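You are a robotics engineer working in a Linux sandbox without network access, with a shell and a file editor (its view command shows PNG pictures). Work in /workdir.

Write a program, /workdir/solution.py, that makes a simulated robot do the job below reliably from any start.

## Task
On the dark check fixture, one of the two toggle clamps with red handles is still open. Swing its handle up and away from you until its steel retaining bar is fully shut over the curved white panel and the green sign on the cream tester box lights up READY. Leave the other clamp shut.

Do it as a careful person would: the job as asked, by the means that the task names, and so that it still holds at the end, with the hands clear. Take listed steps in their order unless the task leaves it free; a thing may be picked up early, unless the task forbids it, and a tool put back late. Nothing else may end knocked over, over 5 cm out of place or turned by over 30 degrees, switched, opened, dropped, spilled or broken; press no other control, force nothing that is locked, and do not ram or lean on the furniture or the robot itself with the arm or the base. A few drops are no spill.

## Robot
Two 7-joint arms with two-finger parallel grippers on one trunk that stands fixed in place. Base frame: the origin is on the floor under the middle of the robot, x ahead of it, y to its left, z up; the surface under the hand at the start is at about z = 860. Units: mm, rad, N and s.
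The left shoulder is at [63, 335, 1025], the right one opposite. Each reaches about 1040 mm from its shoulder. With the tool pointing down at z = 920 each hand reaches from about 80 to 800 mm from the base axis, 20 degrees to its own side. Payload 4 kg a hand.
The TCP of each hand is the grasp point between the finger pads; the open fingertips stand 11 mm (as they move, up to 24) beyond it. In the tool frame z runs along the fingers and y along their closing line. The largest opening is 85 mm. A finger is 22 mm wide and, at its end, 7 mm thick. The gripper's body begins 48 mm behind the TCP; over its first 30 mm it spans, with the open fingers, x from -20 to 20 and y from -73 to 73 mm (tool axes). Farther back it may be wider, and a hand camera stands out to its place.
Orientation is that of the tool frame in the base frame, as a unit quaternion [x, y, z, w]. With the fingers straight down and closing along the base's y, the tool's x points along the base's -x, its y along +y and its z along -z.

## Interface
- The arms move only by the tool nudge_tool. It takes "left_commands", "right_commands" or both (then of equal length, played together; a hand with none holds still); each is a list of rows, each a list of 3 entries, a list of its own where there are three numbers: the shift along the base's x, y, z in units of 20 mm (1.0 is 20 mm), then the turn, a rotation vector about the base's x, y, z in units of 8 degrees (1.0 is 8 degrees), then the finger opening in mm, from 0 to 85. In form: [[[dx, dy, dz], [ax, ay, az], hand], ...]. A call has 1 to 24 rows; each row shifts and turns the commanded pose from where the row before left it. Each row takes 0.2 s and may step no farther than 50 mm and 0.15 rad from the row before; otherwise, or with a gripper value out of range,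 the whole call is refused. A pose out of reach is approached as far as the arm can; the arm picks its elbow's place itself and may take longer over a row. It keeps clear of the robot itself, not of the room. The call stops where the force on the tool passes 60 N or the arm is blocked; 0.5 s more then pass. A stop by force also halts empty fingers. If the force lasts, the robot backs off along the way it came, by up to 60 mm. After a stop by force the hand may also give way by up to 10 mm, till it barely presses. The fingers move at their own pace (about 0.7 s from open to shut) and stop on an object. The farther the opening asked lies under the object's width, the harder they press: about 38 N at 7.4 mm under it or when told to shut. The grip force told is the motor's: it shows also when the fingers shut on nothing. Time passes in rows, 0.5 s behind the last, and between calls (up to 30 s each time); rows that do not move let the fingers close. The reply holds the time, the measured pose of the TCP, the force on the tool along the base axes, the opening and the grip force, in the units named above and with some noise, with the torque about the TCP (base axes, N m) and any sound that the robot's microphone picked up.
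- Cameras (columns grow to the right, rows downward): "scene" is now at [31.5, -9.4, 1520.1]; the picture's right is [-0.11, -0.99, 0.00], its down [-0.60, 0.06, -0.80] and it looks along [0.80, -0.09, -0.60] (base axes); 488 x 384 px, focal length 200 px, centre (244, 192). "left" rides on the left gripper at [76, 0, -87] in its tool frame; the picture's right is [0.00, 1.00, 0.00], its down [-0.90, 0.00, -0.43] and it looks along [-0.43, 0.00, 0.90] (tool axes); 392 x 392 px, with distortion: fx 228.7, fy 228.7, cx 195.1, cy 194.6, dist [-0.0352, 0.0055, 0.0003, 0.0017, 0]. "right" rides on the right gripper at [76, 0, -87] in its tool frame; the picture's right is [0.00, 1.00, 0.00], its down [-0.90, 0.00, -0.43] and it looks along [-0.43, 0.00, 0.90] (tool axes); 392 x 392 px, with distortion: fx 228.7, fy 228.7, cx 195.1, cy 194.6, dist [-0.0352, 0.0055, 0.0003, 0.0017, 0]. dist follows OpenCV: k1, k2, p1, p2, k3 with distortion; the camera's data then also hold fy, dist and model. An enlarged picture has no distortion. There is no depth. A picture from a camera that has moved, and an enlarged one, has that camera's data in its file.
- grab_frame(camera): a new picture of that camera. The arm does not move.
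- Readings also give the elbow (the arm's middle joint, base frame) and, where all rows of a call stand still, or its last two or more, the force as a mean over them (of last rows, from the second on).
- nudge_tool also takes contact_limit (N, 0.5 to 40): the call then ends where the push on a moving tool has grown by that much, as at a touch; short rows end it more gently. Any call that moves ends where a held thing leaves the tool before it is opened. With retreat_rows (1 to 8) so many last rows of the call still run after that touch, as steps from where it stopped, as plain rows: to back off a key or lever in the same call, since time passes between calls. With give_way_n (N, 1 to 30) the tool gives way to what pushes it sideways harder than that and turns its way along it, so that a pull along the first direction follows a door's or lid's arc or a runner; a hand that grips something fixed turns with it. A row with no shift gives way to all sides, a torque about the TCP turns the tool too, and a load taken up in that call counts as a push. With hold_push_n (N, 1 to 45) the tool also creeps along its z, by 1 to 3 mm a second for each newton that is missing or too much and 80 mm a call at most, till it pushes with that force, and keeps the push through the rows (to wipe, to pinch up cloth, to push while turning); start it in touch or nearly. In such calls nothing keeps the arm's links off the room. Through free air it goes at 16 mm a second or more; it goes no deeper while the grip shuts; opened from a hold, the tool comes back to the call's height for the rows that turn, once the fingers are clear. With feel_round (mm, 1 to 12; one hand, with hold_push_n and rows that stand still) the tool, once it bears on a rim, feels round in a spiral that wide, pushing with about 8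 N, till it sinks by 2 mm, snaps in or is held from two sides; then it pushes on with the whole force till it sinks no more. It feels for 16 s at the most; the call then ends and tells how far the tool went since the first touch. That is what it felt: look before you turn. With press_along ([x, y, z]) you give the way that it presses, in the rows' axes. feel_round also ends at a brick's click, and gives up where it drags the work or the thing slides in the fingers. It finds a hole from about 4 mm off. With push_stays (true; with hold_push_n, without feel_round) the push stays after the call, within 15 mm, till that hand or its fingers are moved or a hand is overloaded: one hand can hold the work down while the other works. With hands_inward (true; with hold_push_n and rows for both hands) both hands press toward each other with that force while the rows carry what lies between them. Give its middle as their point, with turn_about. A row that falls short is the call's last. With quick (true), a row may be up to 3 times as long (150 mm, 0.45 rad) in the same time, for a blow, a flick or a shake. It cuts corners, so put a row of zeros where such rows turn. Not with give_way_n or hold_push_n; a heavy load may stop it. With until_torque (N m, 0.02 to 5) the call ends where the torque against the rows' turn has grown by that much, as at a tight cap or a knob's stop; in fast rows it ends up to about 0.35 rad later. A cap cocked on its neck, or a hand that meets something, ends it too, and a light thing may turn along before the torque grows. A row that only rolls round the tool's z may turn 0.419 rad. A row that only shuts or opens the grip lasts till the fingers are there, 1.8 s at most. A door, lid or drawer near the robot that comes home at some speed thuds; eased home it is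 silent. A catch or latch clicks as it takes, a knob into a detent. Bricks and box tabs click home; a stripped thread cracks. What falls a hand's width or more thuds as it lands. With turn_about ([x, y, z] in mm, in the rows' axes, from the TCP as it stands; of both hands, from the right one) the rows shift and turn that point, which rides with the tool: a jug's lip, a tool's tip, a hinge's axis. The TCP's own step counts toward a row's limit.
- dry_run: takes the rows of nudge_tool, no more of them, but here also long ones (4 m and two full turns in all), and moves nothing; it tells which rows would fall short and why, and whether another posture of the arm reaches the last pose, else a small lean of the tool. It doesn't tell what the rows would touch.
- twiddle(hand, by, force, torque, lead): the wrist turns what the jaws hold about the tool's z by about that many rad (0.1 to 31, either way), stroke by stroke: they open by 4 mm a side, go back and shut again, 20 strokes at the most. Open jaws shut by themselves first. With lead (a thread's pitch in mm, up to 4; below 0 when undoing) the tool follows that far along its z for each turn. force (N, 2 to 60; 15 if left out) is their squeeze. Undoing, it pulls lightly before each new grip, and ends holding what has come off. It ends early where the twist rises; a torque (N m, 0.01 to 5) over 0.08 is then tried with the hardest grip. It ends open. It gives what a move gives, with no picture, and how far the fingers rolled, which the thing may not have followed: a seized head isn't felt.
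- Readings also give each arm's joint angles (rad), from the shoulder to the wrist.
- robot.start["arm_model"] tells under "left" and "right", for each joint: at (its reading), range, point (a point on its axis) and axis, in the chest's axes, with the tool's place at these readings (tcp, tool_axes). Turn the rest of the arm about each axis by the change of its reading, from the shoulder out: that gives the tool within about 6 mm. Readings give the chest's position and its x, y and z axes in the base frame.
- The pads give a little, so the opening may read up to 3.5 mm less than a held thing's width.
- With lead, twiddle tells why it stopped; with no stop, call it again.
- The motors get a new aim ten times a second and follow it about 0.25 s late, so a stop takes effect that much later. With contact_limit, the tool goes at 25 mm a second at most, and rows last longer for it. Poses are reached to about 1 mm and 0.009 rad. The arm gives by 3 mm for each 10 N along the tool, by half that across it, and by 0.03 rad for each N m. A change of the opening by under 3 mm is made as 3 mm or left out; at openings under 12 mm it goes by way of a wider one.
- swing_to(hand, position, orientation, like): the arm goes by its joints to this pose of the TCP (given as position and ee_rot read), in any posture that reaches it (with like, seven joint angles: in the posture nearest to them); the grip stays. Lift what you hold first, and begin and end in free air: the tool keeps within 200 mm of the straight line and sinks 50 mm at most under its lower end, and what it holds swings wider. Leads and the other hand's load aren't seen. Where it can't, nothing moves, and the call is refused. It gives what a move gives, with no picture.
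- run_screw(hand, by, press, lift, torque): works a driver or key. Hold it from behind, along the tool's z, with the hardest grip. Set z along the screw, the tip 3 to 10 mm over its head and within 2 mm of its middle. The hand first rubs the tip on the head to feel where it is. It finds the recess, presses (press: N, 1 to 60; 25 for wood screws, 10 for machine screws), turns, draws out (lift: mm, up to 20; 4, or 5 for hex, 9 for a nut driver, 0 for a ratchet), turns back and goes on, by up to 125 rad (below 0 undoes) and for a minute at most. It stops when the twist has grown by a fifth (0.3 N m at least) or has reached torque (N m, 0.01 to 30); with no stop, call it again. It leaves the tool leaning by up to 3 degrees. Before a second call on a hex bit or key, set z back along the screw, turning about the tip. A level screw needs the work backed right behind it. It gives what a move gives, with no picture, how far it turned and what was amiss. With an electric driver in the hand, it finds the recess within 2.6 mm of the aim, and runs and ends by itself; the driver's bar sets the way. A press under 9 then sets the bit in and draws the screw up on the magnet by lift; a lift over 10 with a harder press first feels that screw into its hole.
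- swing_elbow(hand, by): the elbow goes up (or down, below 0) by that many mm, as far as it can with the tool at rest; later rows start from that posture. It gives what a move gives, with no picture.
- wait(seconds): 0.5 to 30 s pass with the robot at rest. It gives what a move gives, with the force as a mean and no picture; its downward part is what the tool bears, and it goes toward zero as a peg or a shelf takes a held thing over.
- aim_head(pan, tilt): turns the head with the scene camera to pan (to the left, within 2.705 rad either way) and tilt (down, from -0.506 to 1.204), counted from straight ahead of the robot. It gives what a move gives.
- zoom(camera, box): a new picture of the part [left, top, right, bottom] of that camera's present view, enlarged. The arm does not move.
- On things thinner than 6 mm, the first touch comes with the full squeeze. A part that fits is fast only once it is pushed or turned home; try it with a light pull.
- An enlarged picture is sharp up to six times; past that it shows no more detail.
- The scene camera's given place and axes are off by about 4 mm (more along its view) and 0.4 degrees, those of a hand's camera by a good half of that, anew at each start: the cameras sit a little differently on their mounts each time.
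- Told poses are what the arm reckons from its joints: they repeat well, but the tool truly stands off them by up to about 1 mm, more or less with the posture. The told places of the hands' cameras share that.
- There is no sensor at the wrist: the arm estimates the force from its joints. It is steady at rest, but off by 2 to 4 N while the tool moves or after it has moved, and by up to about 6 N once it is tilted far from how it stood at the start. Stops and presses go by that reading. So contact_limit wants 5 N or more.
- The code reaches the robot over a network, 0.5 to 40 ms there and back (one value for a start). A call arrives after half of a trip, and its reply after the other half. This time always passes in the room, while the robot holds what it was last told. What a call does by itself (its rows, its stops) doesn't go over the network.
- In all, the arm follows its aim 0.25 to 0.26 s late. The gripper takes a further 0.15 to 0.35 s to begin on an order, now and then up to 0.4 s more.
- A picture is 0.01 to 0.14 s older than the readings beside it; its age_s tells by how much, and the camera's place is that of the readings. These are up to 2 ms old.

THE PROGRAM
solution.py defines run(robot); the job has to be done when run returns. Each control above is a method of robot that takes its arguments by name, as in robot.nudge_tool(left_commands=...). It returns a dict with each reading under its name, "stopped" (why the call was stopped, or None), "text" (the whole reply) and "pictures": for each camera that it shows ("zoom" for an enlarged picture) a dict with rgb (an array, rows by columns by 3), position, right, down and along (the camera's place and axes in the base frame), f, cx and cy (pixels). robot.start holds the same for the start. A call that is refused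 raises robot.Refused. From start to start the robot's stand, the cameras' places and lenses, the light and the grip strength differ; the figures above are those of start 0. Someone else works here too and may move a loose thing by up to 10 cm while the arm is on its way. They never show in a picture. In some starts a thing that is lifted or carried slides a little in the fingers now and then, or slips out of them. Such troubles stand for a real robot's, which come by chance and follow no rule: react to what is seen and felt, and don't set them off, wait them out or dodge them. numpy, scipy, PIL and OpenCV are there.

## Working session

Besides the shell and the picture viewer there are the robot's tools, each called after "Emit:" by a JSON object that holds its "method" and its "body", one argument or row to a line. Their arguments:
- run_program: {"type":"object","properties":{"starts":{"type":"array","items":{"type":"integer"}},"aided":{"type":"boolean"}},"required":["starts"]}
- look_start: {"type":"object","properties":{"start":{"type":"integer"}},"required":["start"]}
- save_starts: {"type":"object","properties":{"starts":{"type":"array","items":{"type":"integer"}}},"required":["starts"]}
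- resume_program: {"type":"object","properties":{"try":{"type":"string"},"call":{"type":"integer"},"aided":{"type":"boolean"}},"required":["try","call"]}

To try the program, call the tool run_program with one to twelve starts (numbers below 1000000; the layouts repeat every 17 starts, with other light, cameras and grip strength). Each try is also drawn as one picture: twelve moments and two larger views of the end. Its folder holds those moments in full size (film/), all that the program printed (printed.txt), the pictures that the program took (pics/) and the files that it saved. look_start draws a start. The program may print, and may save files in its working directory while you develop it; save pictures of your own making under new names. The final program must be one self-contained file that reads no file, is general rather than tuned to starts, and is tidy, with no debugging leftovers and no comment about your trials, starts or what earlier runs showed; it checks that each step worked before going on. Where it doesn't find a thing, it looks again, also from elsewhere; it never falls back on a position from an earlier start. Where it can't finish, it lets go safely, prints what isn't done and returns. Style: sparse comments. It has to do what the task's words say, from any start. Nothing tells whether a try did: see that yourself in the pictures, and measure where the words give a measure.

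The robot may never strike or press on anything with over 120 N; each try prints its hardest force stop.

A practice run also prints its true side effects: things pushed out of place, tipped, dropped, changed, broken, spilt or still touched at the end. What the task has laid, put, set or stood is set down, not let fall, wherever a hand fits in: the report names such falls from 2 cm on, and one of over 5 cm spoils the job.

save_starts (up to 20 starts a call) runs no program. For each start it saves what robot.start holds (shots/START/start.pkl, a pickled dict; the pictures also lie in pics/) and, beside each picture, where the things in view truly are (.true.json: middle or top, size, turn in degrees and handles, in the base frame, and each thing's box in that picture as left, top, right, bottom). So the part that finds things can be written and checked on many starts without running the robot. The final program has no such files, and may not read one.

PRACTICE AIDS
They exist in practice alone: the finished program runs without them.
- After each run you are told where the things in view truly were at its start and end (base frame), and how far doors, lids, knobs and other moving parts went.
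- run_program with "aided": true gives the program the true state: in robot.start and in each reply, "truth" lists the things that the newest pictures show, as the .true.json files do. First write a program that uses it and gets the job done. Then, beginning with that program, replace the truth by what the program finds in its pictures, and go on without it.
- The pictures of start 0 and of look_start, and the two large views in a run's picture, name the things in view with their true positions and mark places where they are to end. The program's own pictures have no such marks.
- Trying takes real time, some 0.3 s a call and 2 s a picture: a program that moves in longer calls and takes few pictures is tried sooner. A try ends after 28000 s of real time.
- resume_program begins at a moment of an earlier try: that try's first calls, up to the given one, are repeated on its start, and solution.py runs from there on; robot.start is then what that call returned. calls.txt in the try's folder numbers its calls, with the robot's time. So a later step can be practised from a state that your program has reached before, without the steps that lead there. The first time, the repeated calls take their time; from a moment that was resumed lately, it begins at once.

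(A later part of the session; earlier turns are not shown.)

Emit:
{"method": "run_program", "body": {
  "starts": [0],
  "aided": true
}}

```text
start 0: the program ran to its end; ended at 26 s after 22 calls; force stops 0; side effects: none; picture: runs/004_start0/film.png
truly, at the start (base frame, mm): first toggle clamp middle [839.0, -76.0, 958.0], turned to 70.0 degrees (shut 0.0, open 70.0)
truly, at the end (base frame, mm): first toggle clamp middle [839.0, -76.0, 958.0], turned to 70.0 degrees (shut 0.0, open 70.0); first toggle clamp arm middle [887.0, -60.0, 997.0], turned to 103.9 degrees (shut 0.0, open 104.0); first toggle clamp link middle [885.0, -61.0, 954.0], turned to 74.9 degrees (shut 0.0, open 75.0); left-hand grille panel middle [997.0, -230.0, 913.0], turned -90.0 degrees; second toggle clamp middle [925.0, -423.0, 1017.0], turned to -0.0 degrees (shut 0.0, open 70.0)
truly, parts that move: first toggle clamp turns from 0 (shut) to 70 (open) degrees: 70 at the start, 70 to 70 on the way, 70 at the end; first toggle clamp arm turns from 0 (shut) to 104 (open) degrees: 103.9 at the start, 103.9 to 103.9 on the way, 103.9 at the end; first toggle clamp link turns from 0 (shut) to 75 (open) degrees: 74.9 at the start, 74.9 to 74.9 on the way, 74.9 at the end; second toggle clamp turns from 0 (shut) to 70 (open) degrees: -0 at the start, -0 to -0 on the way, -0 at the end; green check button slides from 0 (shut) to 4 (open) mm: -0 at the start, -0 to -0 on the way, -0 at the end; test programme switch turns from 0 (shut) to 90 (open) degrees: 0 at the start, 0 to 0 on the way, 0 at the end; second toggle clamp link turns from 0 (shut) to 75 (open) degrees: -0 at the start, -0 to -0 on the way, -0 at the end; second toggle clamp arm turns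 from 0 (shut) to 104 (open) degrees: 0 at the start, 0 to 0 on the way, 0 at the end
int angles: [0.536, 0.07, -0.031, 1.335, 0.002, 1.738, 2.574]
left_elbow: [87.9, 319.9, 1445.1]
right_position: [716.9, -22.1, 1026.7]
right_ee_rot: [0.78, -0.15, 0.597, 0.115]
right_wrist_force: [-5.3, -0.2, 1.2]
right_ft_torque: [-0.42, 0.04, 0.3]
right_width: 85.2
right_finger_force: 0.0
right_joint angles: [0.873, 0.853, 0.073, 1.384, -1.604, -1.089, 0.955]
right_elbow: [268.1, -89.9, 1300.9]
right joints allow a turn about the tool's z of: [4.014, -2.094]
chest position: [0.1, -0.1, 1025.0]
chest axes: [[1.0, 0.0, -0.0001], [0.0, 1.0, 0.0], [0.0001, 0.0, 1.0]]
head pan, tilt: [-0.106, 0.642] [ 717.78799933  -21.1828697  1027.        ] [ 0.77870108 -0.15177007  0.59751835  0.11645727]
t: 22.1
left_position: [345.1, 147.3, 1186.9]
left_ee_rot: [0.001, 1.0, 0.0, -0.001]
left_wrist_force: [-1.2, 0.2, 2.2]
left_ft_torque: [-0.19, -0.15, -0.1]
left_width: 85.2
left_finger_force: 0.0
left_joint angles: [0.536, 0.07, -0.031, 1.335, 0.002, 1.738, 2.576]
left_elbow: [87.9, 319.9, 1445.1]
right_position: [744.0, 20.8, 1037.0]
right_ee_rot: [0.74, -0.284, 0.569, 0.219]
right_wrist_force: [-5.5, -0.4, 1.8]
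right_ft_torque: [-0.01, -0.02, 0.62]
right_width: 85.2
right_finger_force: 0.0
right_joint angles: [0.85, 1.309, -0.155, 0.328, -1.684, -1.618, 1.494]
right_elbow: [332.1, -27.9, 1135.0]
right joints allow a turn about the tool's z of: [4.538, -1.571]
chest position: [0.1, -0.1, 1025.0]
chest axes: [[1.0, 0.0, 0.0], [0.0, 1.0, 0.0], [0.0, 0.0, 1.0]]
head pan, tilt: [-0.106, 0.642] [ 743.59486881   20.02459022 1037.        ] [ 0.74051626 -0.28468437  0.56821811  0.218446  ]
t: 25.9
left_position: [345.0, 147.3, 1186.9]
left_ee_rot: [0.001, 1.0, 0.0, -0.001]
left_wrist_force: [-0.7, -0.6, 1.3]
left_ft_torque: [-0.02, -0.05, -0.07]
left_width: 85.2
left_finger_force: 0.0
left_joint angles: [0.536, 0.07, -0.031, 1.335, 0.002, 1.738, 2.576]
left_elbow: [87.9, 319.9, 1445.1]
right_position: [715.4, -116.7, 1017.6]
right_ee_rot: [0.784, 0.121, 0.601, -0.095]
right_wrist_force: [-5.2, 0.8, -1.3]
right_ft_torque: [-0.39, -0.23, -0.39]
right_width: 85.2
right_finger_force: 0.0
right_joint angles: [0.007, 0.653, -0.436, 2.023, -0.161, -0.822, 0.344]
right_elbow: [313.0, -333.9, 1360.9]
right joints allow a turn about the tool's z of: [6.109, -6.109]
chest position: [0.1, -0.1, 1025.0]
chest axes: [[1.0, 0.0, 0.0], [0.0, 1.0, 0.0], [0.0, 0.0, 1.0]]
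head pan, tilt: [-0.106, 0.642] [ 714.34969157 -116.88676654 1017.        ] [ 0.78364808  0.12371424  0.60131432 -0.09492927]
```

```bash
cd /workdir; cat > mont.py <<'EOF'
import sys,glob
from PIL import Image, ImageDraw
def mont(fs,out,cols=4,scale=1.0):
    ims=[Image.open(f).convert('RGB') for f in fs]
    w=max(i.width for i in ims); h=max(i.height for i in ims)
    W=Image.new('RGB',(w*cols,h*((len(ims)+cols-1)//cols)))
    for i,(f,im) in enumerate(zip(fs,ims)):
        ImageDraw.Draw(im).text((2,2),'/'.join(f.split('/')[1::2]),fill=(255,255,0))
        W.paste(im,(w*(i%cols),h*(i//cols)))
    if scale!=1: W=W.resize((int(W.width*scale),int(W.height*scale)),Image.LANCZOS)
    W.save(out)
if __name__=='__main__':
    mont(sys.argv[4:],sys.argv[1],int(sys.argv[2]),float(sys.argv[3]))
EOF
ls runs/004_start0/pics/*.png; python3 mont.py pics/m0.png 4 1 $(ls runs/004_start0/pics/*.png | grep -v 000_ | grep -v scene); head -20 runs/004_start0/printed.txt
```

```text
runs/004_start0/pics/000_left.png
runs/004_start0/pics/000_right.png
runs/004_start0/pics/000_scene.png
runs/004_start0/pics/003_right.png
runs/004_start0/pics/004_scene.png
runs/004_start0/pics/006_right.png
runs/004_start0/pics/007_zoom.png
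runs/004_start0/pics/009_right.png
runs/004_start0/pics/010_zoom.png
runs/004_start0/pics/013_right.png
runs/004_start0/pics/014_zoom.png
runs/004_start0/pics/017_right.png
runs/004_start0/pics/018_zoom.png
runs/004_start0/pics/020_right.png
runs/004_start0/pics/021_zoom.png
runs/004_start0/pics/024_right.png
runs/004_start0/pics/025_zoom.png
runs/004_start0/pics/026_scene.png
t: 7.6
left_position: [345.0, 147.3, 1187.0]
left_ee_rot: [0.001, 1.0, 0.0, -0.001]
left_wrist_force: [-0.5, 0.5, 0.8]
left_ft_torque: [-0.07, -0.12, -0.04]
left_width: 85.2
left_finger_force: 0.1
left_joint angles: [0.536, 0.07, -0.031, 1.335, 0.002, 1.738, 2.576]
left_elbow: [87.9, 319.9, 1445.1]
right_position: [657.4, -135.2, 1077.0]
right_ee_rot: [0.809, 0.13, 0.566, -0.089]
right_wrist_force: [-5.4, 0.6, -1.6]
right_ft_torque: [-0.44, -0.33, -0.29]
right_width: 85.2
right_finger_force: 0.1
right_joint angles: [0.056, 0.349, -0.321, 2.107, -0.154, -0.529, 0.222]
right_elbow: [201.9, -328.2, 1421.2]
chest position: [0.1, -0.1, 1025.0]
chest axes: [[1.0, 0.0, 0.0], [0.0, 1.0, 0.0], [0.0, 0.0, 1.0]]
head pan, tilt: [-0.106, 0.642]
```

View /workdir/pics/m0.png

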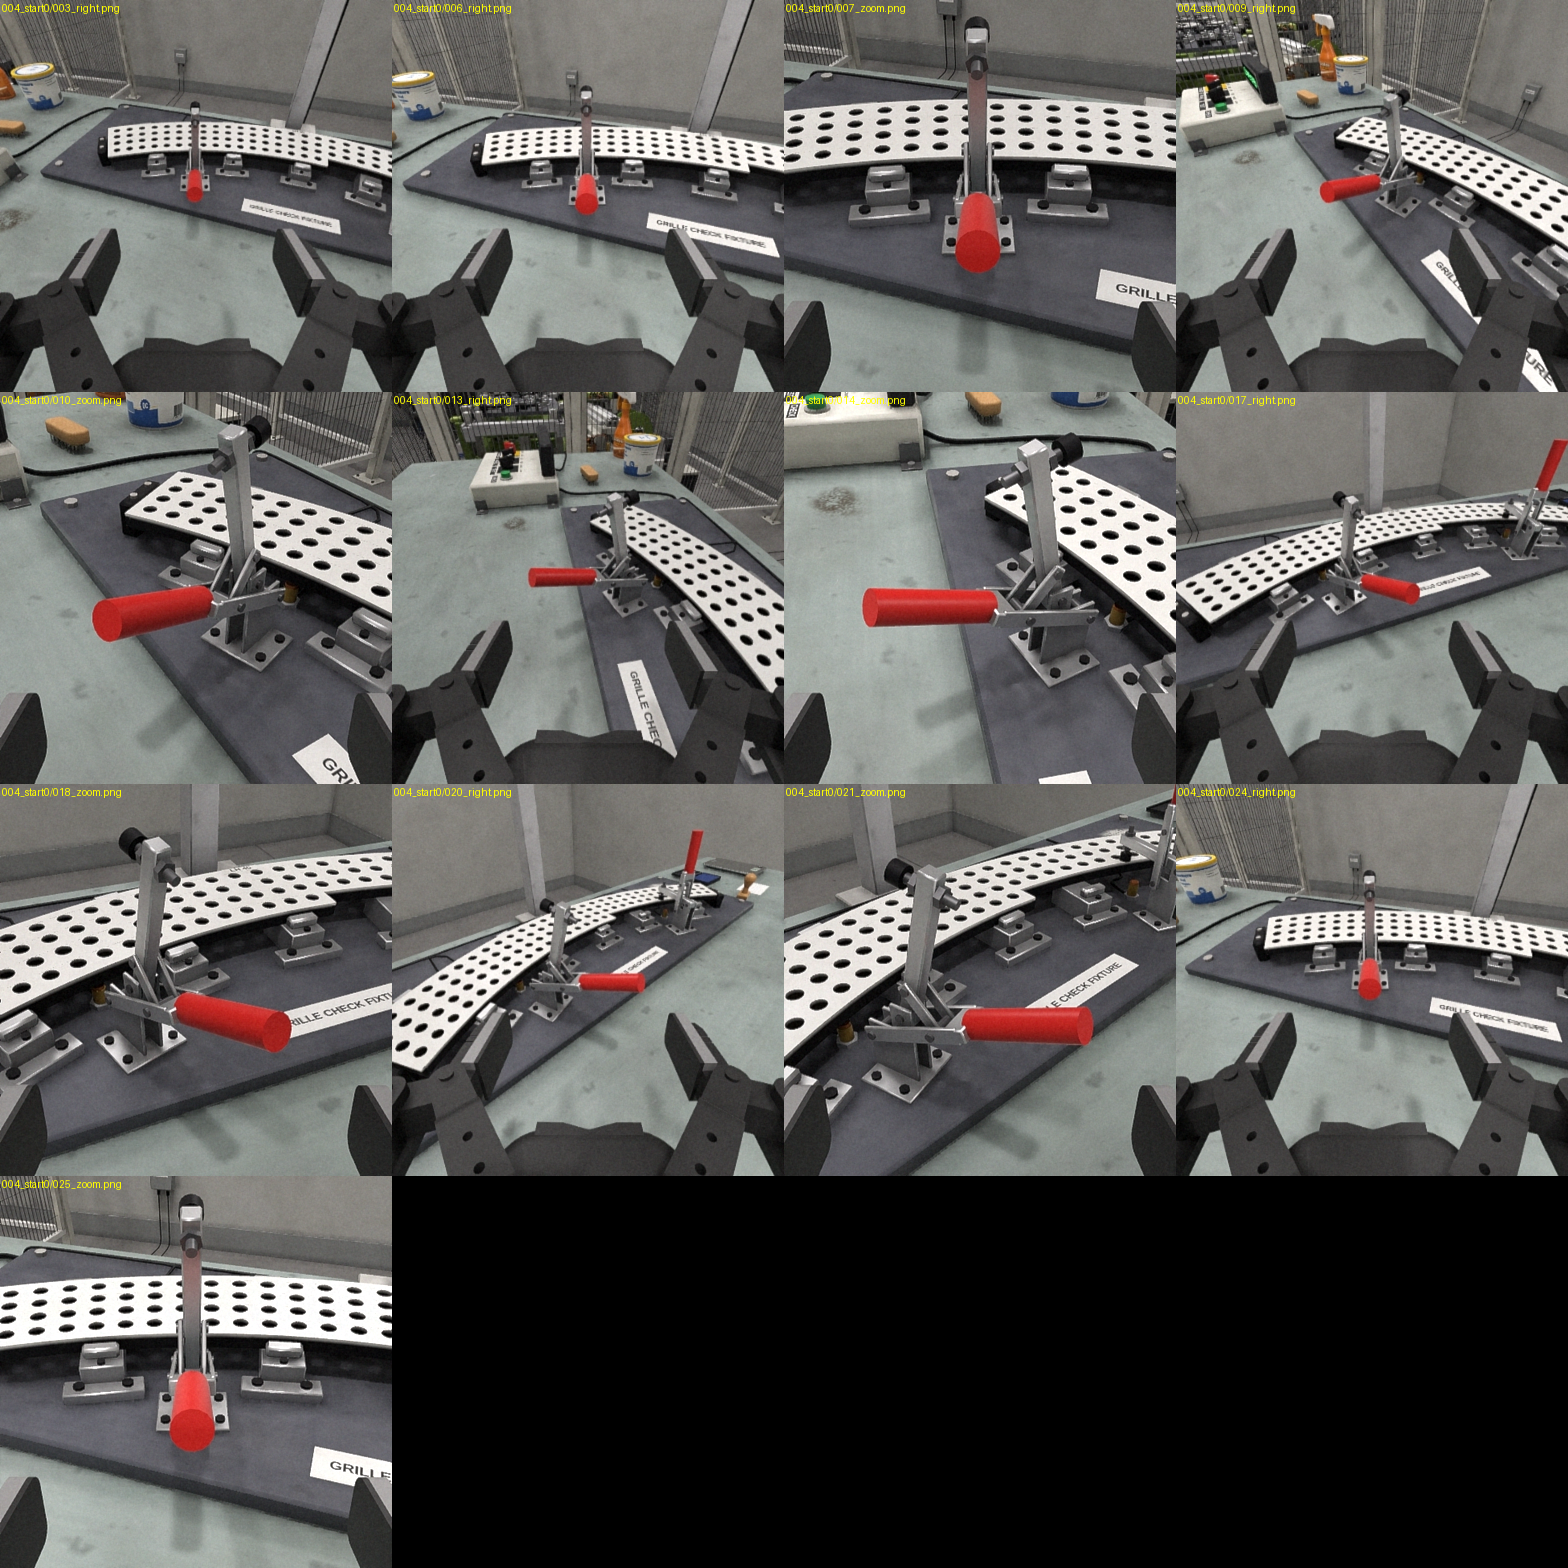

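```bash
cd /workdir; cat > vis.py <<'EOF'
import json, numpy as np, cv2, glob
from PIL import Image
from scipy.optimize import least_squares
def load(f):
    p=json.load(open(f[:-4]+'.json'))
    p={k:(np.array(v) if isinstance(v,list) else v) for k,v in p.items()}
    p['rgb']=np.array(Image.open(f).convert('RGB'))
    return p
def redness(rgb):
    a=rgb.astype(np.float32)
    return (a[...,0]-np.maximum(a[...,1],a[...,2]))
def red_mask(rgb):
    a=cv2.GaussianBlur(rgb.astype(np.float32),(0,0),0.7)
    r,g,b=a[...,0],a[...,1],a[...,2]
    return (r>1.9*np.maximum(g,b))&(r-np.maximum(g,b)>35)&(np.abs(g-b)<0.25*r)
def norm_xy(p,uv):
    K=np.array([[p['f'],0,p['cx']],[0,p.get('fy',p['f']),p['cy']],[0,0,1.]])
    return cv2.undistortPoints(np.asarray(uv,float).reshape(-1,1,2),K,np.array(p.get('dist',np.zeros(5)),float)).reshape(-1,2)
def proj(p,X):
    d=X-p['position']; z=d@p['along']
    return np.stack([d@p['right']/z,d@p['down']/z],-1)
A=np.linspace(0,2*np.pi,36,endpoint=False); D=np.stack([np.cos(A),np.sin(A)],1)
def cyl(q):
    c,az,el,L,r=q[:3],*q[3:7]
    a=np.array([np.cos(el)*np.cos(az),np.cos(el)*np.sin(az),np.sin(el)])
    u=np.array([-np.sin(az),np.cos(az),0]); v=np.cross(a,u)
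    ring=r*(D[:,:1]*u+D[:,1:]*v)
    return np.vstack([c+a*L/2+ring,c-a*L/2+ring])
if __name__=='__main__':
  for off in (0,0.5):
    views=[]
    for f in sorted(glob.glob('runs/004_start0/pics/*zoom.png')):
        p=load(f); m=red_mask(p['rgb'])
        n,lab,st,ce=cv2.connectedComponentsWithStats(m.astype(np.uint8))
        k=1+np.argmax(st[1:,4]); ys,xs=np.nonzero(lab==k)
        xy=norm_xy(p,np.c_[xs,ys]+off)
        views.append((p,(xy@D.T).max(0)+0.5/p['f']))
    def res(q):
        X=cyl(q)
        return np.concatenate([((proj(p,X)@D.T).max(0)-s)*p['f'] for p,s in views])
    o=least_squares(res,[819,-83,967,np.radians(198),0.4,70,9],loss='soft_l1')
    q=o.x; print(q[:3].round(1),np.degrees(q[3:5]).round(2),q[5:].round(2),np.abs(o.fun).reshape(len(views),-1).mean(1).round(2))
    a=np.array([np.cos(q[4])*np.cos(q[3]),np.cos(q[4])*np.sin(q[3]),np.sin(q[4])])
    d=np.array([924,-48.6,920])-q[:3]; print('pivot along',d@a,'perp',d-(d@a)*a)
EOF
python3 vis.py; cat runs/004_start0/pics/007_zoom.json;  cat runs/004_start0/pics/006_right.json; cat runs/003_start0/pics/005_zoom.json
```

```text
[821.6 -82.2 966.9] [197.89  22.1 ] [72.76  9.71] [0.88 1.56 1.25 0.72 1.25 0.59]
pivot along -117.51135080298099 perp [-1.19600977  0.16553565 -2.67825936]
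[821.6 -82.5 966.6] [197.82  22.16] [72.73  9.72] [0.83 1.76 1.51 0.8  1.4  0.59]
pivot along -117.45279532489201 perp [-1.14260935  0.55753518 -2.25153895]
{"position": [653.5, -137.8, 1112.3], "right": [0.3059, -0.952, -0.006], "down": [-0.6179, -0.1937, -0.762], "along": [0.7244, 0.2368, -0.6475], "f": 450.5, "cx": 194.7, "cy": 233.7, "age_s": 0.029}{"position": [653.5, -137.7, 1112.4], "right": [0.306, -0.952, -0.006], "down": [-0.6177, -0.1937, -0.7622], "along": [0.7245, 0.2369, -0.6473], "f": 228.7, "cx": 195.1, "cy": 194.6, "fy": 228.7, "dist": [-0.0352, 0.0055, 0.0003, 0.0017, 0], "model": "radial", "age_s": 0.032}{"position": [32.4, -13.2, 1523.9], "right": [-0.148, -0.989, 0.0], "down": [-0.559, 0.0837, -0.8249], "along": [0.8158, -0.1221, -0.5653], "f": 1527.0, "cx": 335.5, "cy": 245.4, "age_s": 0.053}
```

```bash
cd /workdir; cat > solution.py <<'EOF'
import numpy as np, pickle
from PIL import Image
from scipy.spatial.transform import Rotation as R
UP=np.array([0,0,1.])
def frame(h,pitch):
    p=np.radians(pitch)
    z=h*np.cos(p)-UP*np.sin(p); x=h*np.sin(p)+UP*np.cos(p)
    return R.from_matrix(np.column_stack([x,np.cross(z,x),z]))
def rows(p0,r0,poses,w):
    out=[]
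    for p,r in poses:
        d=p-p0; a=(r*r0.inv()).as_rotvec()
        n=max(1,int(np.ceil(max(np.linalg.norm(d)/35,np.linalg.norm(a)/0.12))))
        out+=[[list(d/n/20),list(np.degrees(a)/n/8),w]]*n
        p0,r0=p,r
    return out
def run(robot):
    s = robot.start
    t=[x for x in s['truth'] if 'clamp' in x['name']][0]
    H=np.array(t['handles'][0]); P=np.array(t['pivot'])
    h=P-H; h[2]=0; h/=np.linalg.norm(h)
    side=np.cross(UP,h)
    r=robot.swing_to(hand='right',position=list(H-h*170+UP*110),orientation=list(frame(h,20).as_quat()))
    cmd=[np.array(r['right_position']),R.from_quat(r['right_ee_rot'])]
    def go(poses,w,tag='',**k):
        nonlocal r,cmd
        r=robot.nudge_tool(right_commands=rows(*cmd,poses,w),**k)
        cmd=list(poses[-1])
        F=np.array(r['right_wrist_force']); e=np.array(r['right_position'])-cmd[0]
        now=[(x['name'][6:],x.get('now')) for x in r['truth'] if 'first' in x['name']]
        extra=[l for l in r['text'].split('\n') if not l.startswith(('left','right','chest','head','t:'))]
        print(tag,'F',np.round([F@h,F@side,F[2]],1),'T',r['right_ft_torque'],'err',np.round([e@h,e@side,e[2]],1),'w',r['right_width'],r['right_finger_force'],now,r['stopped'],extra)
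    def at(el,rad=135):
        e=np.radians(el); return P+rad*(-h*np.cos(e)+UP*np.sin(e))
    go([(at(23)-h*80+UP*10,frame(h,5))],50,'pre')
    robot.grab_frame(camera='right')
    go([(at(23),frame(h,5))],50,'in')
    robot.grab_frame(camera='right')
    go([(at(23),frame(h,5))],0,'shut')
    robot.grab_frame(camera='right')
    for k in range(5,36,5):
        go([(at(23+k),frame(h,5+k))],0,f'el {23+k}')
    robot.grab_frame(camera='right')
    go([(at(58),frame(h,40))],50,'open')
    robot.wait(seconds=3)
    robot.grab_frame(camera='right')
    go([(at(58),frame(h,-5))],50,'turn')
    robot.grab_frame(camera='right')
    go([(at(58),frame(h,-5))],0,'shut')
    for k in [5,10,15,20,23,26,28,30,32,34,35,36,37]:
        go([(at(58+k),frame(h,-5+k))],0,f'el {58+k}')
        if r['stopped']: break
    robot.grab_frame(camera='right')
    go([cmd],60,'open')
    go([(cmd[0]-h*120,frame(h,10))],60,'back')
    robot.grab_frame(camera='right')
    robot.grab_frame(camera='scene')
EOF
```

```text
(no output)
```

Emit:
{"method": "run_program", "body": {
  "starts": [0],
  "aided": true
}}

```text
start 0: the program ran to its end; ended at 39 s after 39 calls; force stops 0; side effects: none; picture: runs/005_start0/film.png
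truly, at the start (base frame, mm): first toggle clamp middle [839.0, -76.0, 958.0], turned to 70.0 degrees (shut 0.0, open 70.0)
truly, at the end (base frame, mm): first toggle clamp middle [929.0, -47.0, 1017.0], turned to -0.0 degrees (shut 0.0, open 70.0); first toggle clamp link middle [925.0, -48.0, 960.0], turned to -0.0 degrees (shut 0.0, open 75.0); first toggle clamp arm middle [955.0, -38.0, 943.0], turned to 0.0 degrees (shut 0.0, open 104.0); left-hand grille panel middle [997.0, -230.0, 913.0], turned -90.0 degrees; second toggle clamp middle [925.0, -423.0, 1017.0], turned to -0.0 degrees (shut 0.0, open 70.0)
truly, parts that move: first toggle clamp turns from 0 (shut) to 70 (open) degrees: 70 at the start, -0 to 70 on the way, -0 at the end; first toggle clamp arm turns from 0 (shut) to 104 (open) degrees: 103.9 at the start, -0.1 to 103.9 on the way, 0 at the end; first toggle clamp link turns from 0 (shut) to 75 (open) degrees: 74.9 at the start, -0 to 74.9 on the way, -0 at the end; second toggle clamp turns from 0 (shut) to 70 (open) degrees: -0 at the start, -0 to -0 on the way, -0 at the end
 1.6  0.8] w 19.6 38.0 [('toggle clamp', 30.5), ('toggle clamp link', 25.7), ('toggle clamp arm', 13.4)] None []
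el 68 F [-5.4  5.3  0.2] T [-0.32, -0.1, -0.43] err [-0.3  1.6  0.6] w 19.6 38.3 [('toggle clamp', 25.7), ('toggle clamp link', 20.8), ('toggle clamp arm', 8.7)] None []
el 73 F [-7.3  4.7  0.2] T [-0.15, 0.0, -0.16] err [-0.7  1.6  0.5] w 19.6 37.7 [('toggle clamp', 20.8), ('toggle clamp link', 16.3), ('toggle clamp arm', 5.1)] None []
el 78 F [-6.1  4.3  0.5] T [-0.05, -0.01, -0.19] err [-0.6  1.4  0.7] w 19.6 38.1 [('toggle clamp', 15.9), ('toggle clamp link', 12.1), ('toggle clamp arm', 2.4)] None []
el 81 F [-6.2  5.9  0.4] T [-0.38, -0.32, -0.27] err [-0.8  1.8  0.6] w 19.6 37.5 [('toggle clamp', 13.0), ('toggle clamp link', 9.8), ('toggle clamp arm', 1.4)] None []
el 84 F [-6.2  7.2  1.5] T [-0.69, -0.05, -0.44] err [-0.6  1.5  0.5] w 19.6 38.0 [('toggle clamp', 10.0), ('toggle clamp link', 7.5), ('toggle clamp arm', 0.6)] None []
el 86 F [-6.7  5.1  0.6] T [-0.23, -0.16, -0.53] err [-0.5  1.7  0.5] w 19.6 37.5 [('toggle clamp', 7.9), ('toggle clamp link', 5.9), ('toggle clamp arm', 0.2)] None []
el 88 F [-12.1   4.3   0.2] T [-0.06, -0.3, -0.18] err [-2.7  1.7  0.4] w 19.6 37.6 [('toggle clamp', 7.0), ('toggle clamp link', 5.2), ('toggle clamp arm', 0.1)] None []
el 90 F [-19.8   6.   -0.5] T [-0.56, -0.68, -0.17] err [-5.3  1.8  0.4] w 19.6 37.2 [('toggle clamp', 6.1), ('toggle clamp link', 4.6), ('toggle clamp arm', -0.0)] None []
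el 92 F [-19.5   3.8   0.6] T [-0.07, -0.18, -0.35] err [-5.1  1.6  0.6] w 19.6 37.8 [('toggle clamp', 4.1), ('toggle clamp link', 3.1), ('toggle clamp arm', -0.1)] None []
el 93 F [ 0.8  4.4 -0.1] T [-0.38, -0.28, -0.22] err [1.9 1.6 0.4] w 19.6 38.2 [('toggle clamp', -0.0), ('toggle clamp link', -0.0), ('toggle clamp arm', 0.0)] None []
el 94 F [-4.5  4.1 -0.9] T [-0.19, -0.66, -0.31] err [-0.4  1.7  0.5] w 19.6 38.1 [('toggle clamp', -0.0), ('toggle clamp link', -0.0), ('toggle clamp arm', 0.0)] None []
el 95 F [-12.1   4.   -0.4] T [-0.26, -0.73, -0.36] err [-2.6  1.7  0.6] w 19.6 37.5 [('toggle clamp', -0.0), ('toggle clamp link', -0.0), ('toggle clamp arm', 0.0)] None []
open F [-5.5  1.2 -1.5] T [-0.24, -0.44, -0.21] err [-2.6  1.1  0.5] w 60.0 0.1 [('toggle clamp', -0.0), ('toggle clamp link', -0.0), ('toggle clamp arm', 0.0)] None []
back F [-4.5  2.4 -1.3] T [-0.46, -0.19, -0.23] err [-0.6  1.   0. ] w 60.0 0.1 [('toggle clamp', -0.0), ('toggle clamp link', -0.0), ('toggle clamp arm', 0.0)] None []
```

```bash
cd /workdir; head -14 runs/005_start0/printed.txt; python3 mont.py pics/m0.png 4 0.8 $(ls runs/005_start0/pics/*.png | grep -v 000_ )
```

```text
pre F [-5.5  1.1 -0.9] T [-0.4, -0.15, -0.13] err [-0.4  0.9  0.6] w 50.3 0.0 [('toggle clamp', 70.0), ('toggle clamp link', 74.9), ('toggle clamp arm', 103.9)] None []
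in F [-5.1  2.3 -0.9] T [-0.39, -0.03, -0.24] err [-0.6  0.4 -0.1] w 50.3 0.0 [('toggle clamp', 70.0), ('toggle clamp link', 74.9), ('toggle clamp arm', 103.9)] None []
shut F [-5.4  4.6 -1. ] T [-0.36, -0.01, -0.55] err [-0.6  1.6  0.4] w 20.1 38.4 [('toggle clamp', 70.0), ('toggle clamp link', 74.9), ('toggle clamp arm', 103.9)] None []
el 28 F [-6.9  4.7 -1.7] T [-0.41, -0.18, -0.41] err [-0.6  1.6  0.4] w 20.1 37.8 [('toggle clamp', 65.1), ('toggle clamp link', 69.2), ('toggle clamp arm', 87.0)] None []
el 33 F [-8.   5.  -1.2] T [-0.33, -0.26, -0.22] err [-0.7  1.6  0.3] w 20.1 37.9 [('toggle clamp', 60.1), ('toggle clamp link', 62.8), ('toggle clamp arm', 71.6)] None []
el 38 F [-7.3  4.7 -1.2] T [-0.37, -0.16, -0.28] err [-0.5  1.7  0.2] w 20.1 37.8 [('toggle clamp', 55.1), ('toggle clamp link', 56.2), ('toggle clamp arm', 57.9)] None []
el 43 F [-4.8  4.4 -1.4] T [-0.11, -0.18, -0.04] err [-0.6  1.6  0.3] w 20.1 38.0 [('toggle clamp', 50.1), ('toggle clamp link', 49.5), ('toggle clamp arm', 45.7)] None []
el 48 F [-6.3  5.1 -1.9] T [-0.27, -0.54, -0.29] err [-0.7  1.5 -0. ] w 20.1 37.9 [('toggle clamp', 45.2), ('toggle clamp link', 43.2), ('toggle clamp arm', 35.6)] None []
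el 53 F [-5.8  4.8 -1.6] T [-0.17, -0.41, -0.4] err [-0.7  1.7  0.1] w 20.1 38.2 [('toggle clamp', 40.4), ('toggle clamp link', 37.1), ('toggle clamp arm', 27.0)] None []
el 58 F [-6.   4.7 -1.1] T [-0.22, -0.27, -0.29] err [-0.9  1.8 -0.2] w 20.1 38.0 [('toggle clamp', 35.4), ('toggle clamp link', 31.2), ('toggle clamp arm', 19.5)] None []
open F [-3.5  2.3 -0.9] T [-0.31, -0.41, -0.25] err [-0.3  0.2 -0.3] w 50.3 0.1 [('toggle clamp', 35.4), ('toggle clamp link', 31.2), ('toggle clamp arm', 19.5)] None []
turn F [-6.   2.3 -1.7] T [-0.4, -0.06, -0.22] err [-0.   0.7  1.1] w 50.3 0.0 [('toggle clamp', 35.4), ('toggle clamp link', 31.2), ('toggle clamp arm', 19.5)] None []
shut F [-5.3  3.6 -0.2] T [-0.35, 0.0, -0.18] err [-0.3  1.4  0.9] w 19.6 37.6 [('toggle clamp', 35.5), ('toggle clamp link', 31.3), ('toggle clamp arm', 19.6)] None []
el 63 F [-5.5  4.9 -0.4] T [-0.32, -0.09, -0.62] err [-0.1  1.6  0.8] w 19.6 38.0 [('toggle clamp', 30.5), ('toggle clamp link', 25.7), ('toggle clamp arm', 13.4)] None []
```

View /workdir/pics/m0.png

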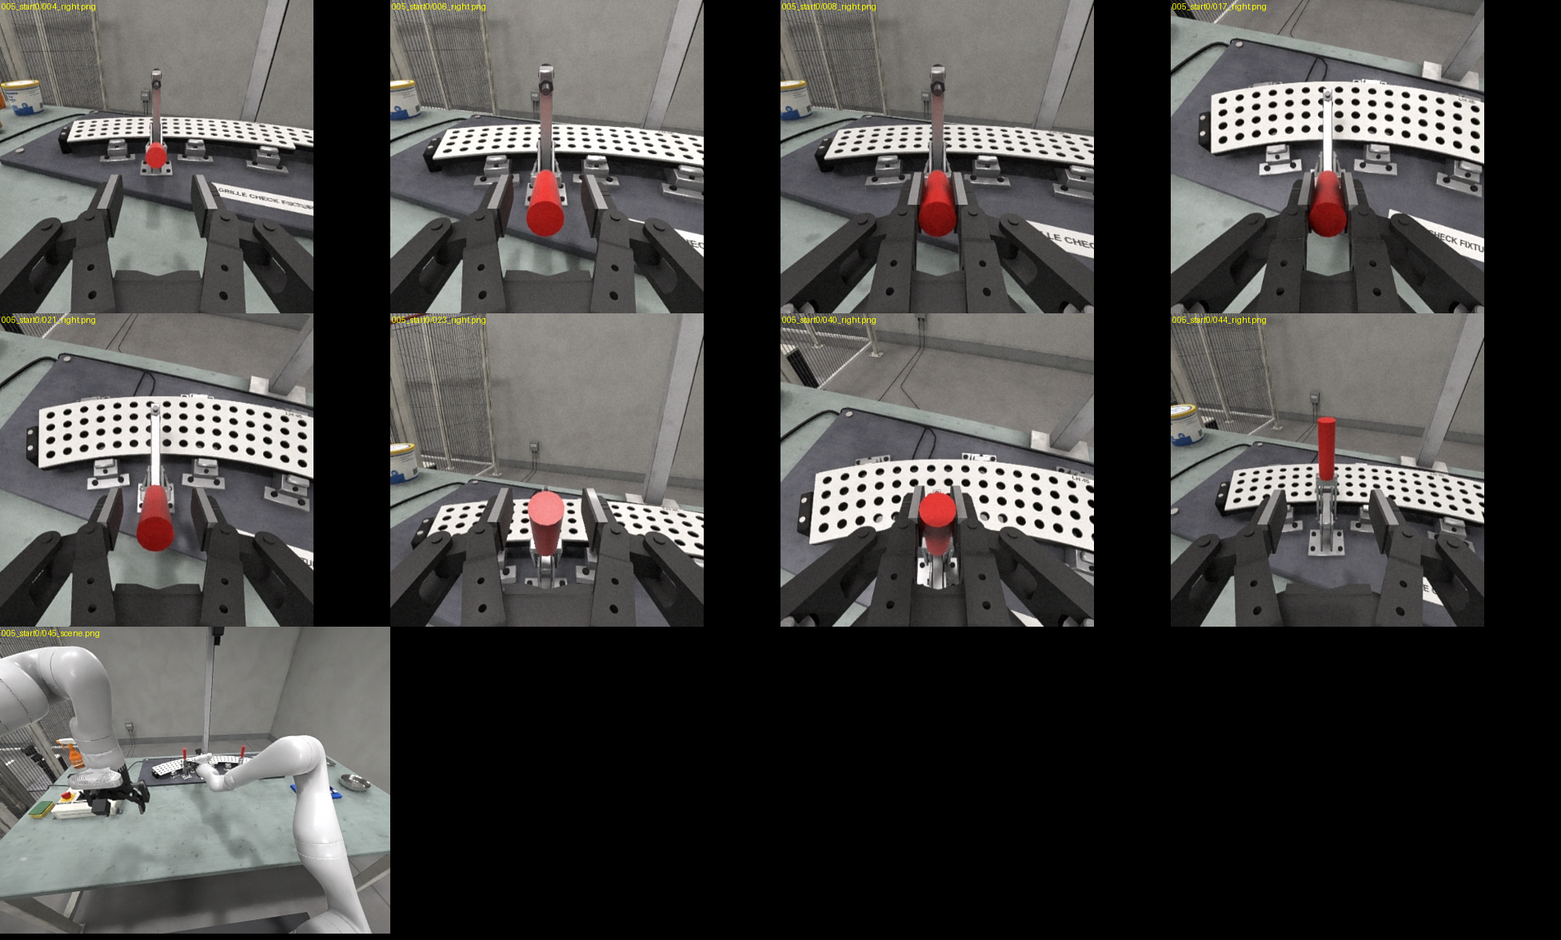

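```bash
cd /workdir; python3 -c "
import pickle,cv2
print(cv2.__version__)
for i in range(17):
    d=pickle.load(open(f'shots/{i}/start.pkl','rb')); print(i,d['left_joint angles'],d['right_joint angles'])
"
cat > main.py <<'EOF'
"""Shut the open toggle clamp on the check fixture and confirm READY on the tester's sign."""
from typing import NamedTuple

import cv2
import numpy as np
from scipy.optimize import least_squares
from scipy.spatial.transform import Rotation

UP = np.array([0.0, 0.0, 1.0])
SIDES = {"left": 1.0, "right": -1.0}
SHOULDER = np.array([63.0, 335.0, 1025.0])
WRIST_TO_TCP = 310.0
ELBOW_UP = [0.0, 0.3, 0.0, 2.0, 0.0, -0.6, 0.0]
BENCH_Z = 860.0

# Build of a clamp, in mm and degrees; a handle's lift is its angle above level.
SLEEVE_LENGTH, SLEEVE_RADIUS = 73.0, 10.0
HINGE_TO_SLEEVE = 119.0
HINGE_HEIGHT = 60.0
SHUT_LIFT = 93.0

HOLD_RADIUS = 135.0
OPEN_JAWS = 60.0
MAX_STROKE = 45.0
LOOK_PITCH = 15.0

ANGLES = np.linspace(0, 2 * np.pi, 36, endpoint=False)
COMPASS = np.column_stack([np.cos(ANGLES), np.sin(ANGLES)])


class Trouble(Exception):
    pass


class Clamp(NamedTuple):
    hinge: np.ndarray
    heading: float
    lift: float

    @property
    def ahead(self):
        return level(self.heading)

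    @property
    def across(self):
        return level(self.heading + 90)

    @property
    def middle(self):
        return self.point(HINGE_TO_SLEEVE)

    def point(self, radius, lift=None):
        lift = np.radians(self.lift if lift is None else lift)
        return self.hinge + radius * (UP * np.sin(lift) - self.ahead * np.cos(lift))

    def rims(self, length, radius):
        normal = self.point(1, self.lift + 90) - self.hinge
        ring = radius * COMPASS @ np.array([self.across, normal])
        return np.vstack([self.point(HINGE_TO_SLEEVE + end * length) + ring for end in (-0.5, 0.5)])


def level(heading):
    return np.array([np.cos(np.radians(heading)), np.sin(np.radians(heading)), 0.0])


def bearing(vector):
    return np.degrees(np.arctan2(vector[1], vector[0]))


def shoulder(hand):
    return SHOULDER * [1, SIDES[hand], 1]


def pointing(heading, pitch):
    """Fingers along the heading and dipped by pitch, closing level, with the camera on top."""
    z = level(heading) * np.cos(np.radians(pitch)) - UP * np.sin(np.radians(pitch))
    y = level(heading - 90)
    return Rotation.from_matrix(np.column_stack([np.cross(y, z), y, z]))


# ---- Pictures

def project(pic, points):
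    rel = points - pic["position"]
    return np.stack([rel @ pic["right"], rel @ pic["down"]], -1) / (rel @ pic["along"])[..., None]


def unproject(pic, pixels):
    matrix = np.array([[pic["f"], 0, pic["cx"]], [0, pic.get("fy", pic["f"]), pic["cy"]], [0, 0, 1]])
    pixels = np.asarray(pixels, float).reshape(-1, 1, 2)
    return cv2.undistortPoints(pixels, matrix, np.array(pic.get("dist", np.zeros(5)), float))[:, 0]


def ray(pic, pixel):
    x, y = unproject(pic, pixel)[0]
    direction = pic["along"] + x * pic["right"] + y * pic["down"]
    return direction / np.linalg.norm(direction)


def at_height(pic, pixel, z):
    direction = ray(pic, pixel)
    return pic["position"] + direction * (z - pic["position"][2]) / min(direction[2], -1e-3)


def patches(mask, min_area):
    """Pixel coordinates of each connected patch, largest first."""
    count, labels, stats, _ = cv2.connectedComponentsWithStats(mask.astype(np.uint8))
    order = sorted(range(1, count), key=lambda k: -stats[k, cv2.CC_STAT_AREA])
    return [np.argwhere(labels == k)[:, ::-1] for k in order if stats[k, cv2.CC_STAT_AREA] >= min_area]


def channels(pic, blur):
    return cv2.split(cv2.GaussianBlur(pic["rgb"].astype(np.float32), (0, 0), blur))


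def red_patches(pic, min_area):
    r, g, b = channels(pic, 0.7)
    excess = r - np.maximum(g, b)
    mask = (excess > 30) & (excess > 0.36 * r) & (np.abs(g - b) < 0.35 * excess)
    return patches(mask, min_area)


def outline(pic):
    """The sleeve's outline in a close-up, as its extent in each compass direction."""
    found = red_patches(pic, 100)
    if not found:
        return None
    return (unproject(pic, found[0]) @ COMPASS.T).max(0) + 0.5 / pic["f"]


def fit_clamp(views, guess, hinge_sd, heading_sd, lift_sd):
    """The clamp whose sleeve best matches the outlines, and the mean misfit in mm."""
    prior = np.r_[guess.hinge, guess.heading, guess.lift, SLEEVE_LENGTH, SLEEVE_RADIUS]
    spread = np.r_[np.broadcast_to(hinge_sd, 3), heading_sd, lift_sd, 1.0, 0.3]

    def misfit(q):
        rims = Clamp(q[:3], q[3], q[4]).rims(q[5], q[6])
        return np.concatenate([
            ((project(pic, rims) @ COMPASS.T).max(0) - extent) * ((rims.mean(0) - pic["position"]) @ pic["along"])
            for pic, extent in views])

    q = least_squares(lambda q: np.r_[misfit(q), (q - prior) / spread], prior,
                      loss="soft_l1", f_scale=0.7, x_scale="jac", max_nfev=60).x
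    return Clamp(q[:3], q[3], q[4]), np.abs(misfit(q)).mean()


def guess_clamp(pic, extent, pixel):
    """The best match to one distant outline, from several starting guesses."""
    fits = []
    for lift, turn in ((SHUT_LIFT, 0), (25, -35), (25, 0), (25, 35), (60, -35), (60, 35)):
        middle = at_height(pic, pixel, BENCH_Z + HINGE_HEIGHT + HINGE_TO_SLEEVE * np.sin(np.radians(lift)))
        guess = Clamp(np.zeros(3), bearing(middle) + turn, lift)
        guess = guess._replace(hinge=middle - guess.middle)
        fits.append(fit_clamp([(pic, extent)], guess, [300, 300, 15], 40, 30))
    return min(fits, key=lambda fit: fit[1])


def green_patches(pic, min_area, gap):
    r, g, b = channels(pic, 0.7)
    glow = (g - np.maximum(r, b) > 30) & (g > 1.4 * np.maximum(r, b))
    joined = cv2.morphologyEx(glow.astype(np.uint8), cv2.MORPH_CLOSE, np.ones((gap // 3 | 1, gap | 1), np.uint8))
    return patches(joined, min_area)


def normalised(ink):
    rows, cols = np.nonzero(ink > 0.5 * ink.max())
    crop = ink[rows.min():rows.max() + 1, cols.min():cols.max() + 1].astype(np.float32)
    crop = cv2.GaussianBlur(cv2.resize(crop, (100, 20), interpolation=cv2.INTER_AREA), (0, 0), 1.5)
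    crop -= crop.mean()
    return crop / (np.linalg.norm(crop) + 1e-6)


def lettering(text):
    canvas = np.zeros((120, 900), np.uint8)
    cv2.putText(canvas, text, (20, 90), cv2.FONT_HERSHEY_SIMPLEX, 3, 255, 12)
    return normalised(canvas)


def read_sign(pic):
    return None


# ---- The job

class Arm:
    def __init__(self, robot, hand):
        self.robot, self.hand = robot, hand
        self.settle(robot.start)

    def settle(self, reply):
        self.reply = reply
        self.aim = self.position, Rotation.from_quat(reply[f"{self.hand}_ee_rot"])

    @property
    def position(self):
        return np.array(self.reply[f"{self.hand}_position"], float)

    @property
    def width(self):
        return self.reply[f"{self.hand}_width"]

    def follow(self, poses, jaws, **options):
        """Pass through the poses; returns whether the move ran to its end."""
        rows = []
        for position, rotation in poses:
            shift, turn = position - self.aim[0], (rotation * self.aim[1].inv()).as_rotvec(degrees=True)
            steps = int(max(np.linalg.norm(shift) / 35, np.linalg.norm(turn) / 7)) + 1
            rows += [[(shift / steps / 20).tolist(), (turn / steps / 8).tolist(), jaws]] * steps
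            self.aim = position, rotation
        for first in range(0, len(rows), 24):
            self.reply = self.robot.nudge_tool(**{f"{self.hand}_commands": rows[first:first + 24]}, **options)
            if self.reply["stopped"]:
                self.settle(self.reply)
                return False
        if np.linalg.norm(self.position - self.aim[0]) > 15:
            self.settle(self.reply)
            return False
        return True

    def move(self, position, rotation, jaws=OPEN_JAWS, **options):
        if not self.follow([(position, rotation)], jaws, **options):
            raise Trouble(f"the {self.hand} hand did not get through ({self.reply['stopped'] or 'out of reach'})")

    def set_jaws(self, jaws):
        self.follow([self.aim], jaws)

    def swing(self, position, rotation):
        self.settle(self.robot.swing_to(hand=self.hand, position=position.tolist(),
                                        orientation=rotation.as_quat().tolist(), like=ELBOW_UP))
        if self.reply["stopped"] or np.linalg.norm(self.position - position) > 15:
            raise Trouble(f"the {self.hand} arm did not come round")


class Job:
    def __init__(self, robot):
        self.robot = robot
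        self.arms = {hand: Arm(robot, hand) for hand in SIDES}
        self.arm = None

    def picture(self, camera):
        return self.robot.grab_frame(camera=camera)["pictures"][camera]

    def close_up(self, camera, pic, patch, margin):
        height, width = pic["rgb"].shape[:2]
        size = np.array([width, height], float)
        low, high = patch.min(0), patch.max(0) + 1
        half = size / 2 * np.clip(margin * ((high - low) / size).max(), 1 / 6, 0.9)
        centre = np.clip((low + high) / 2, half, size - half)
        box = np.rint(np.r_[centre - half, centre + half]).astype(int).tolist()
        return self.robot.zoom(camera=camera, box=box)["pictures"]["zoom"]

    def clear_view(self):
        for hand, arm in self.arms.items():
            turn = Rotation.from_euler("z", 70 * SIDES[hand], degrees=True)
            arm.follow([(shoulder(hand) + [220, 160 * SIDES[hand], 180], turn * arm.aim[1])], OPEN_JAWS)

    def clamps_in_view(self, camera):
        pic = self.picture(camera)
        clamps = []
        for patch in red_patches(pic, 5)[:12]:
            place = at_height(pic, patch.mean(0), BENCH_Z + 130)
            if not (350 < place[0] < 1250 and abs(place[1]) < 800):
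                continue
            near = self.close_up(camera, pic, patch, 2.0)
            extent = outline(near)
            if extent is not None:
                clamp, misfit = guess_clamp(near, extent, red_patches(near, 100)[0].mean(0))
                print('cand', clamp, misfit)
                if misfit < 1.0 and abs(clamp.hinge[2] - BENCH_Z - HINGE_HEIGHT) < 50:
                    clamps.append(clamp)
        return clamps

    def find_open_clamp(self):
        for pan in (0.0, -0.45, 0.45):
            self.robot.aim_head(pan=pan, tilt=0.6)
            clamps = [c for c in self.clamps_in_view("scene") if c.lift < 75]
            if clamps:
                return min(clamps, key=lambda c: c.lift)
        raise Trouble("no open clamp was found")

    def view_handle(self, clamp):
        camera = self.arm.hand
        pic = self.picture(camera)
        expected = clamp.middle - pic["position"]
        offsets = [(np.linalg.norm(np.cross(ray(pic, p.mean(0)), expected)), p) for p in red_patches(pic, 40)]
        offset, patch = min(offsets, key=lambda pair: pair[0], default=(np.inf, None))
        if offset > 120:
            return None
        near = self.close_up(camera, pic, patch, 1.6)
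        extent = outline(near)
        return None if extent is None else (near, extent)

    def lookout(self, clamp, aside=0.0, back=150.0, above=45.0):
        place = clamp.middle - clamp.ahead * back + clamp.across * aside + UP * above
        return place, pointing(clamp.heading, LOOK_PITCH)

    def survey(self, clamp, spots, *spread):
        views = []
        for spot in spots:
            self.arm.move(*self.lookout(clamp, *spot))
            views.append(self.view_handle(clamp))
        found, misfit = fit_clamp([v for v in views if v], clamp, *spread)
        print('survey', found, misfit)
        return found

    def stroke(self, clamp):
        arm = self.arm
        goal = SHUT_LIFT + 3
        if goal - clamp.lift > MAX_STROKE:
            goal = (goal + clamp.lift) / 2
        pitch = 0.0 if clamp.lift < 40 else -8.0
        rotation = pointing(clamp.heading, pitch)
        hold = clamp.point(HOLD_RADIUS)
        arm.move(hold - clamp.ahead * 70, rotation)
        arm.move(hold, rotation, contact_limit=15)
        arm.set_jaws(0)
        if abs(arm.width - 2 * SLEEVE_RADIUS) < 5:
            centring = clamp.across * ((arm.position - hold) @ clamp.across)
            arc = [(clamp.point(HOLD_RADIUS, lift) + centring, pointing(clamp.heading, pitch + lift - clamp.lift))
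                   for lift in np.linspace(clamp.lift, goal, 17)[1:]]
            arm.follow(arc, 0, contact_limit=32)
        arm.set_jaws(OPEN_JAWS)
        arm.settle(arm.reply)
        arm.move(arm.aim[0] - 70 * arm.aim[1].apply(UP), arm.aim[1])
        return clamp._replace(lift=min(goal, SHUT_LIFT))

    def sign(self):
        for pan in (0.5,):
            self.robot.aim_head(pan=pan, tilt=0.6)
            pic = self.picture("scene")
            for patch in green_patches(pic, 20, 7)[:3]:
                read_sign(self.close_up("scene", pic, patch, 1.6))

    def do(self):
        self.clear_view()
        self.sign()
        clamp = self.find_open_clamp()
        wrist = clamp.middle - clamp.ahead * WRIST_TO_TCP
        self.arm = self.arms[min(SIDES, key=lambda hand: np.linalg.norm(wrist - shoulder(hand)))]
        self.arm.swing(*self.lookout(clamp, 0, 250, 180))
        clamp = self.survey(clamp, [(-90, 150, 80), (70, 150, 80), (0, 150, 45)], 100, 60, 60)
        for _ in range(2):
            clamp = self.stroke(clamp)
            clamp = self.survey(clamp, [(-70, 130, 45), (0, 130, 45)], 2, 0.3, 60)
        self.arm.move(*self.lookout(clamp, 0, 300, 130))
        self.sign()


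def run(robot):
    Job(robot).do()
EOF
cat > dbg.py <<'EOF'


class _Spy:
    def __init__(self, robot):
        self._r = robot
        self.start = robot.start
        self.Refused = robot.Refused
    def __getattr__(self, name):
        fn = getattr(self._r, name)
        def call(**k):
            r = fn(**k)
            if name in ('nudge_tool', 'swing_to'):
                h = k.get('hand') or ('right' if 'right_commands' in k else 'left')
                n = len(k.get(h + '_commands', []))
                extra = [l for l in r['text'].split('\n') if not l.startswith(('left', 'right', 'chest', 'head', 't:'))]
                now = [x.get('now') for x in r.get('truth', []) if x['name'] == 'first toggle clamp']
                print(' ', r['t'], name[:5], h[0], n, k.get('contact_limit', ''), r[h + '_position'], 'F', r[h + '_wrist_force'], 'w', r[h + '_width'], r[h + '_finger_force'], 'q', np.round(r[h + '_joint angles'], 2).tolist(), now, r['stopped'] or '', extra or '')
            return r
        return call

_run = run
def run(robot):
    np.set_printoptions(precision=1, suppress=True)
    _run(_Spy(robot))
EOF
cat main.py dbg.py > solution.py
```

```text
4.12.0
0 [0.536, 0.07, -0.031, 1.335, 0.002, 1.738, 2.576] [0.517, 0.031, -0.007, 1.295, 0.0, 1.815, 2.62]
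1 [0.513, 0.12, -0.113, 1.398, 0.014, 1.623, 2.515] [-0.117, 0.244, -0.681, 1.302, 0.152, 1.648, 2.606]
2 [-0.003, 0.271, -0.6, 1.257, 0.152, 1.658, 2.576] [0.565, 0.066, 0.005, 1.319, 0.0, 1.754, 2.583]
3 [0.253, 0.126, -0.41, 1.403, 0.049, 1.623, 2.485] [0.565, 0.065, 0.002, 1.393, -0.002, 1.686, 2.58]
4 [0.552, 0.044, 0.009, 1.375, 0.0, 1.723, 2.599] [-0.628, 0.257, -1.211, 1.398, 0.244, 1.649, 2.587]
5 [-0.604, 0.321, -1.292, 1.374, 0.309, 1.67, 2.499] [0.581, 0.103, -0.01, 1.292, 0.002, 1.747, 2.55]
6 [0.485, 0.124, -0.15, 1.396, 0.019, 1.623, 2.508] [2.183, -0.293, 1.552, 1.41, 0.297, 1.728, 2.557]
7 [-0.347, 0.271, -0.969, 1.328, 0.223, 1.655, 2.557] [0.552, 0.049, 0.003, 1.377, 0.0, 1.716, 2.592]
8 [0.497, 0.03, -0.019, 1.283, 0.0, 1.829, 2.625] [-0.021, 0.237, -0.564, 1.292, 0.127, 1.648, 2.621]
9 [0.609, 0.084, 0.033, 1.344, -0.003, 1.714, 2.566] [2.19, -0.293, 1.543, 1.34, 0.302, 1.798, 2.562]
10 [0.602, 0.148, -0.03, 1.227, 0.005, 1.765, 2.512] [0.541, 0.058, -0.007, 1.307, 0.0, 1.777, 2.594]
11 [0.513, 0.009, 0.0, 1.412, 0.0, 1.721, 2.628] [0.627, 0.164, -0.03, 1.346, 0.005, 1.632, 2.485]
12 [0.565, 0.11, -0.037, 1.302, 0.003, 1.731, 2.539] [-0.134, 0.236, -0.682, 1.311, 0.148, 1.646, 2.616]
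13 [0.536, 0.047, -0.002, 1.29, 0.0, 1.806, 2.604] [0.534, 0.017, 0.019, 1.36, 0.0, 1.765, 2.625]
14 [0.473, -0.009, -0.003, 1.286, 0.0, 1.862, 2.663] [0.555, 0.11, -0.045, 1.278, 0.003, 1.756, 2.539]
15 [0.538, 0.106, -0.052, 1.213, 0.005, 1.822, 2.553] [0.515, 0.031, 0.005, 1.239, -0.002, 1.873, 2.63]
16 [0.955, -0.04, 0.452, 1.393, 0.017, 1.785, 2.644] [0.614, 0.12, 0.0, 1.398, 0.0, 1.625, 2.527]
```

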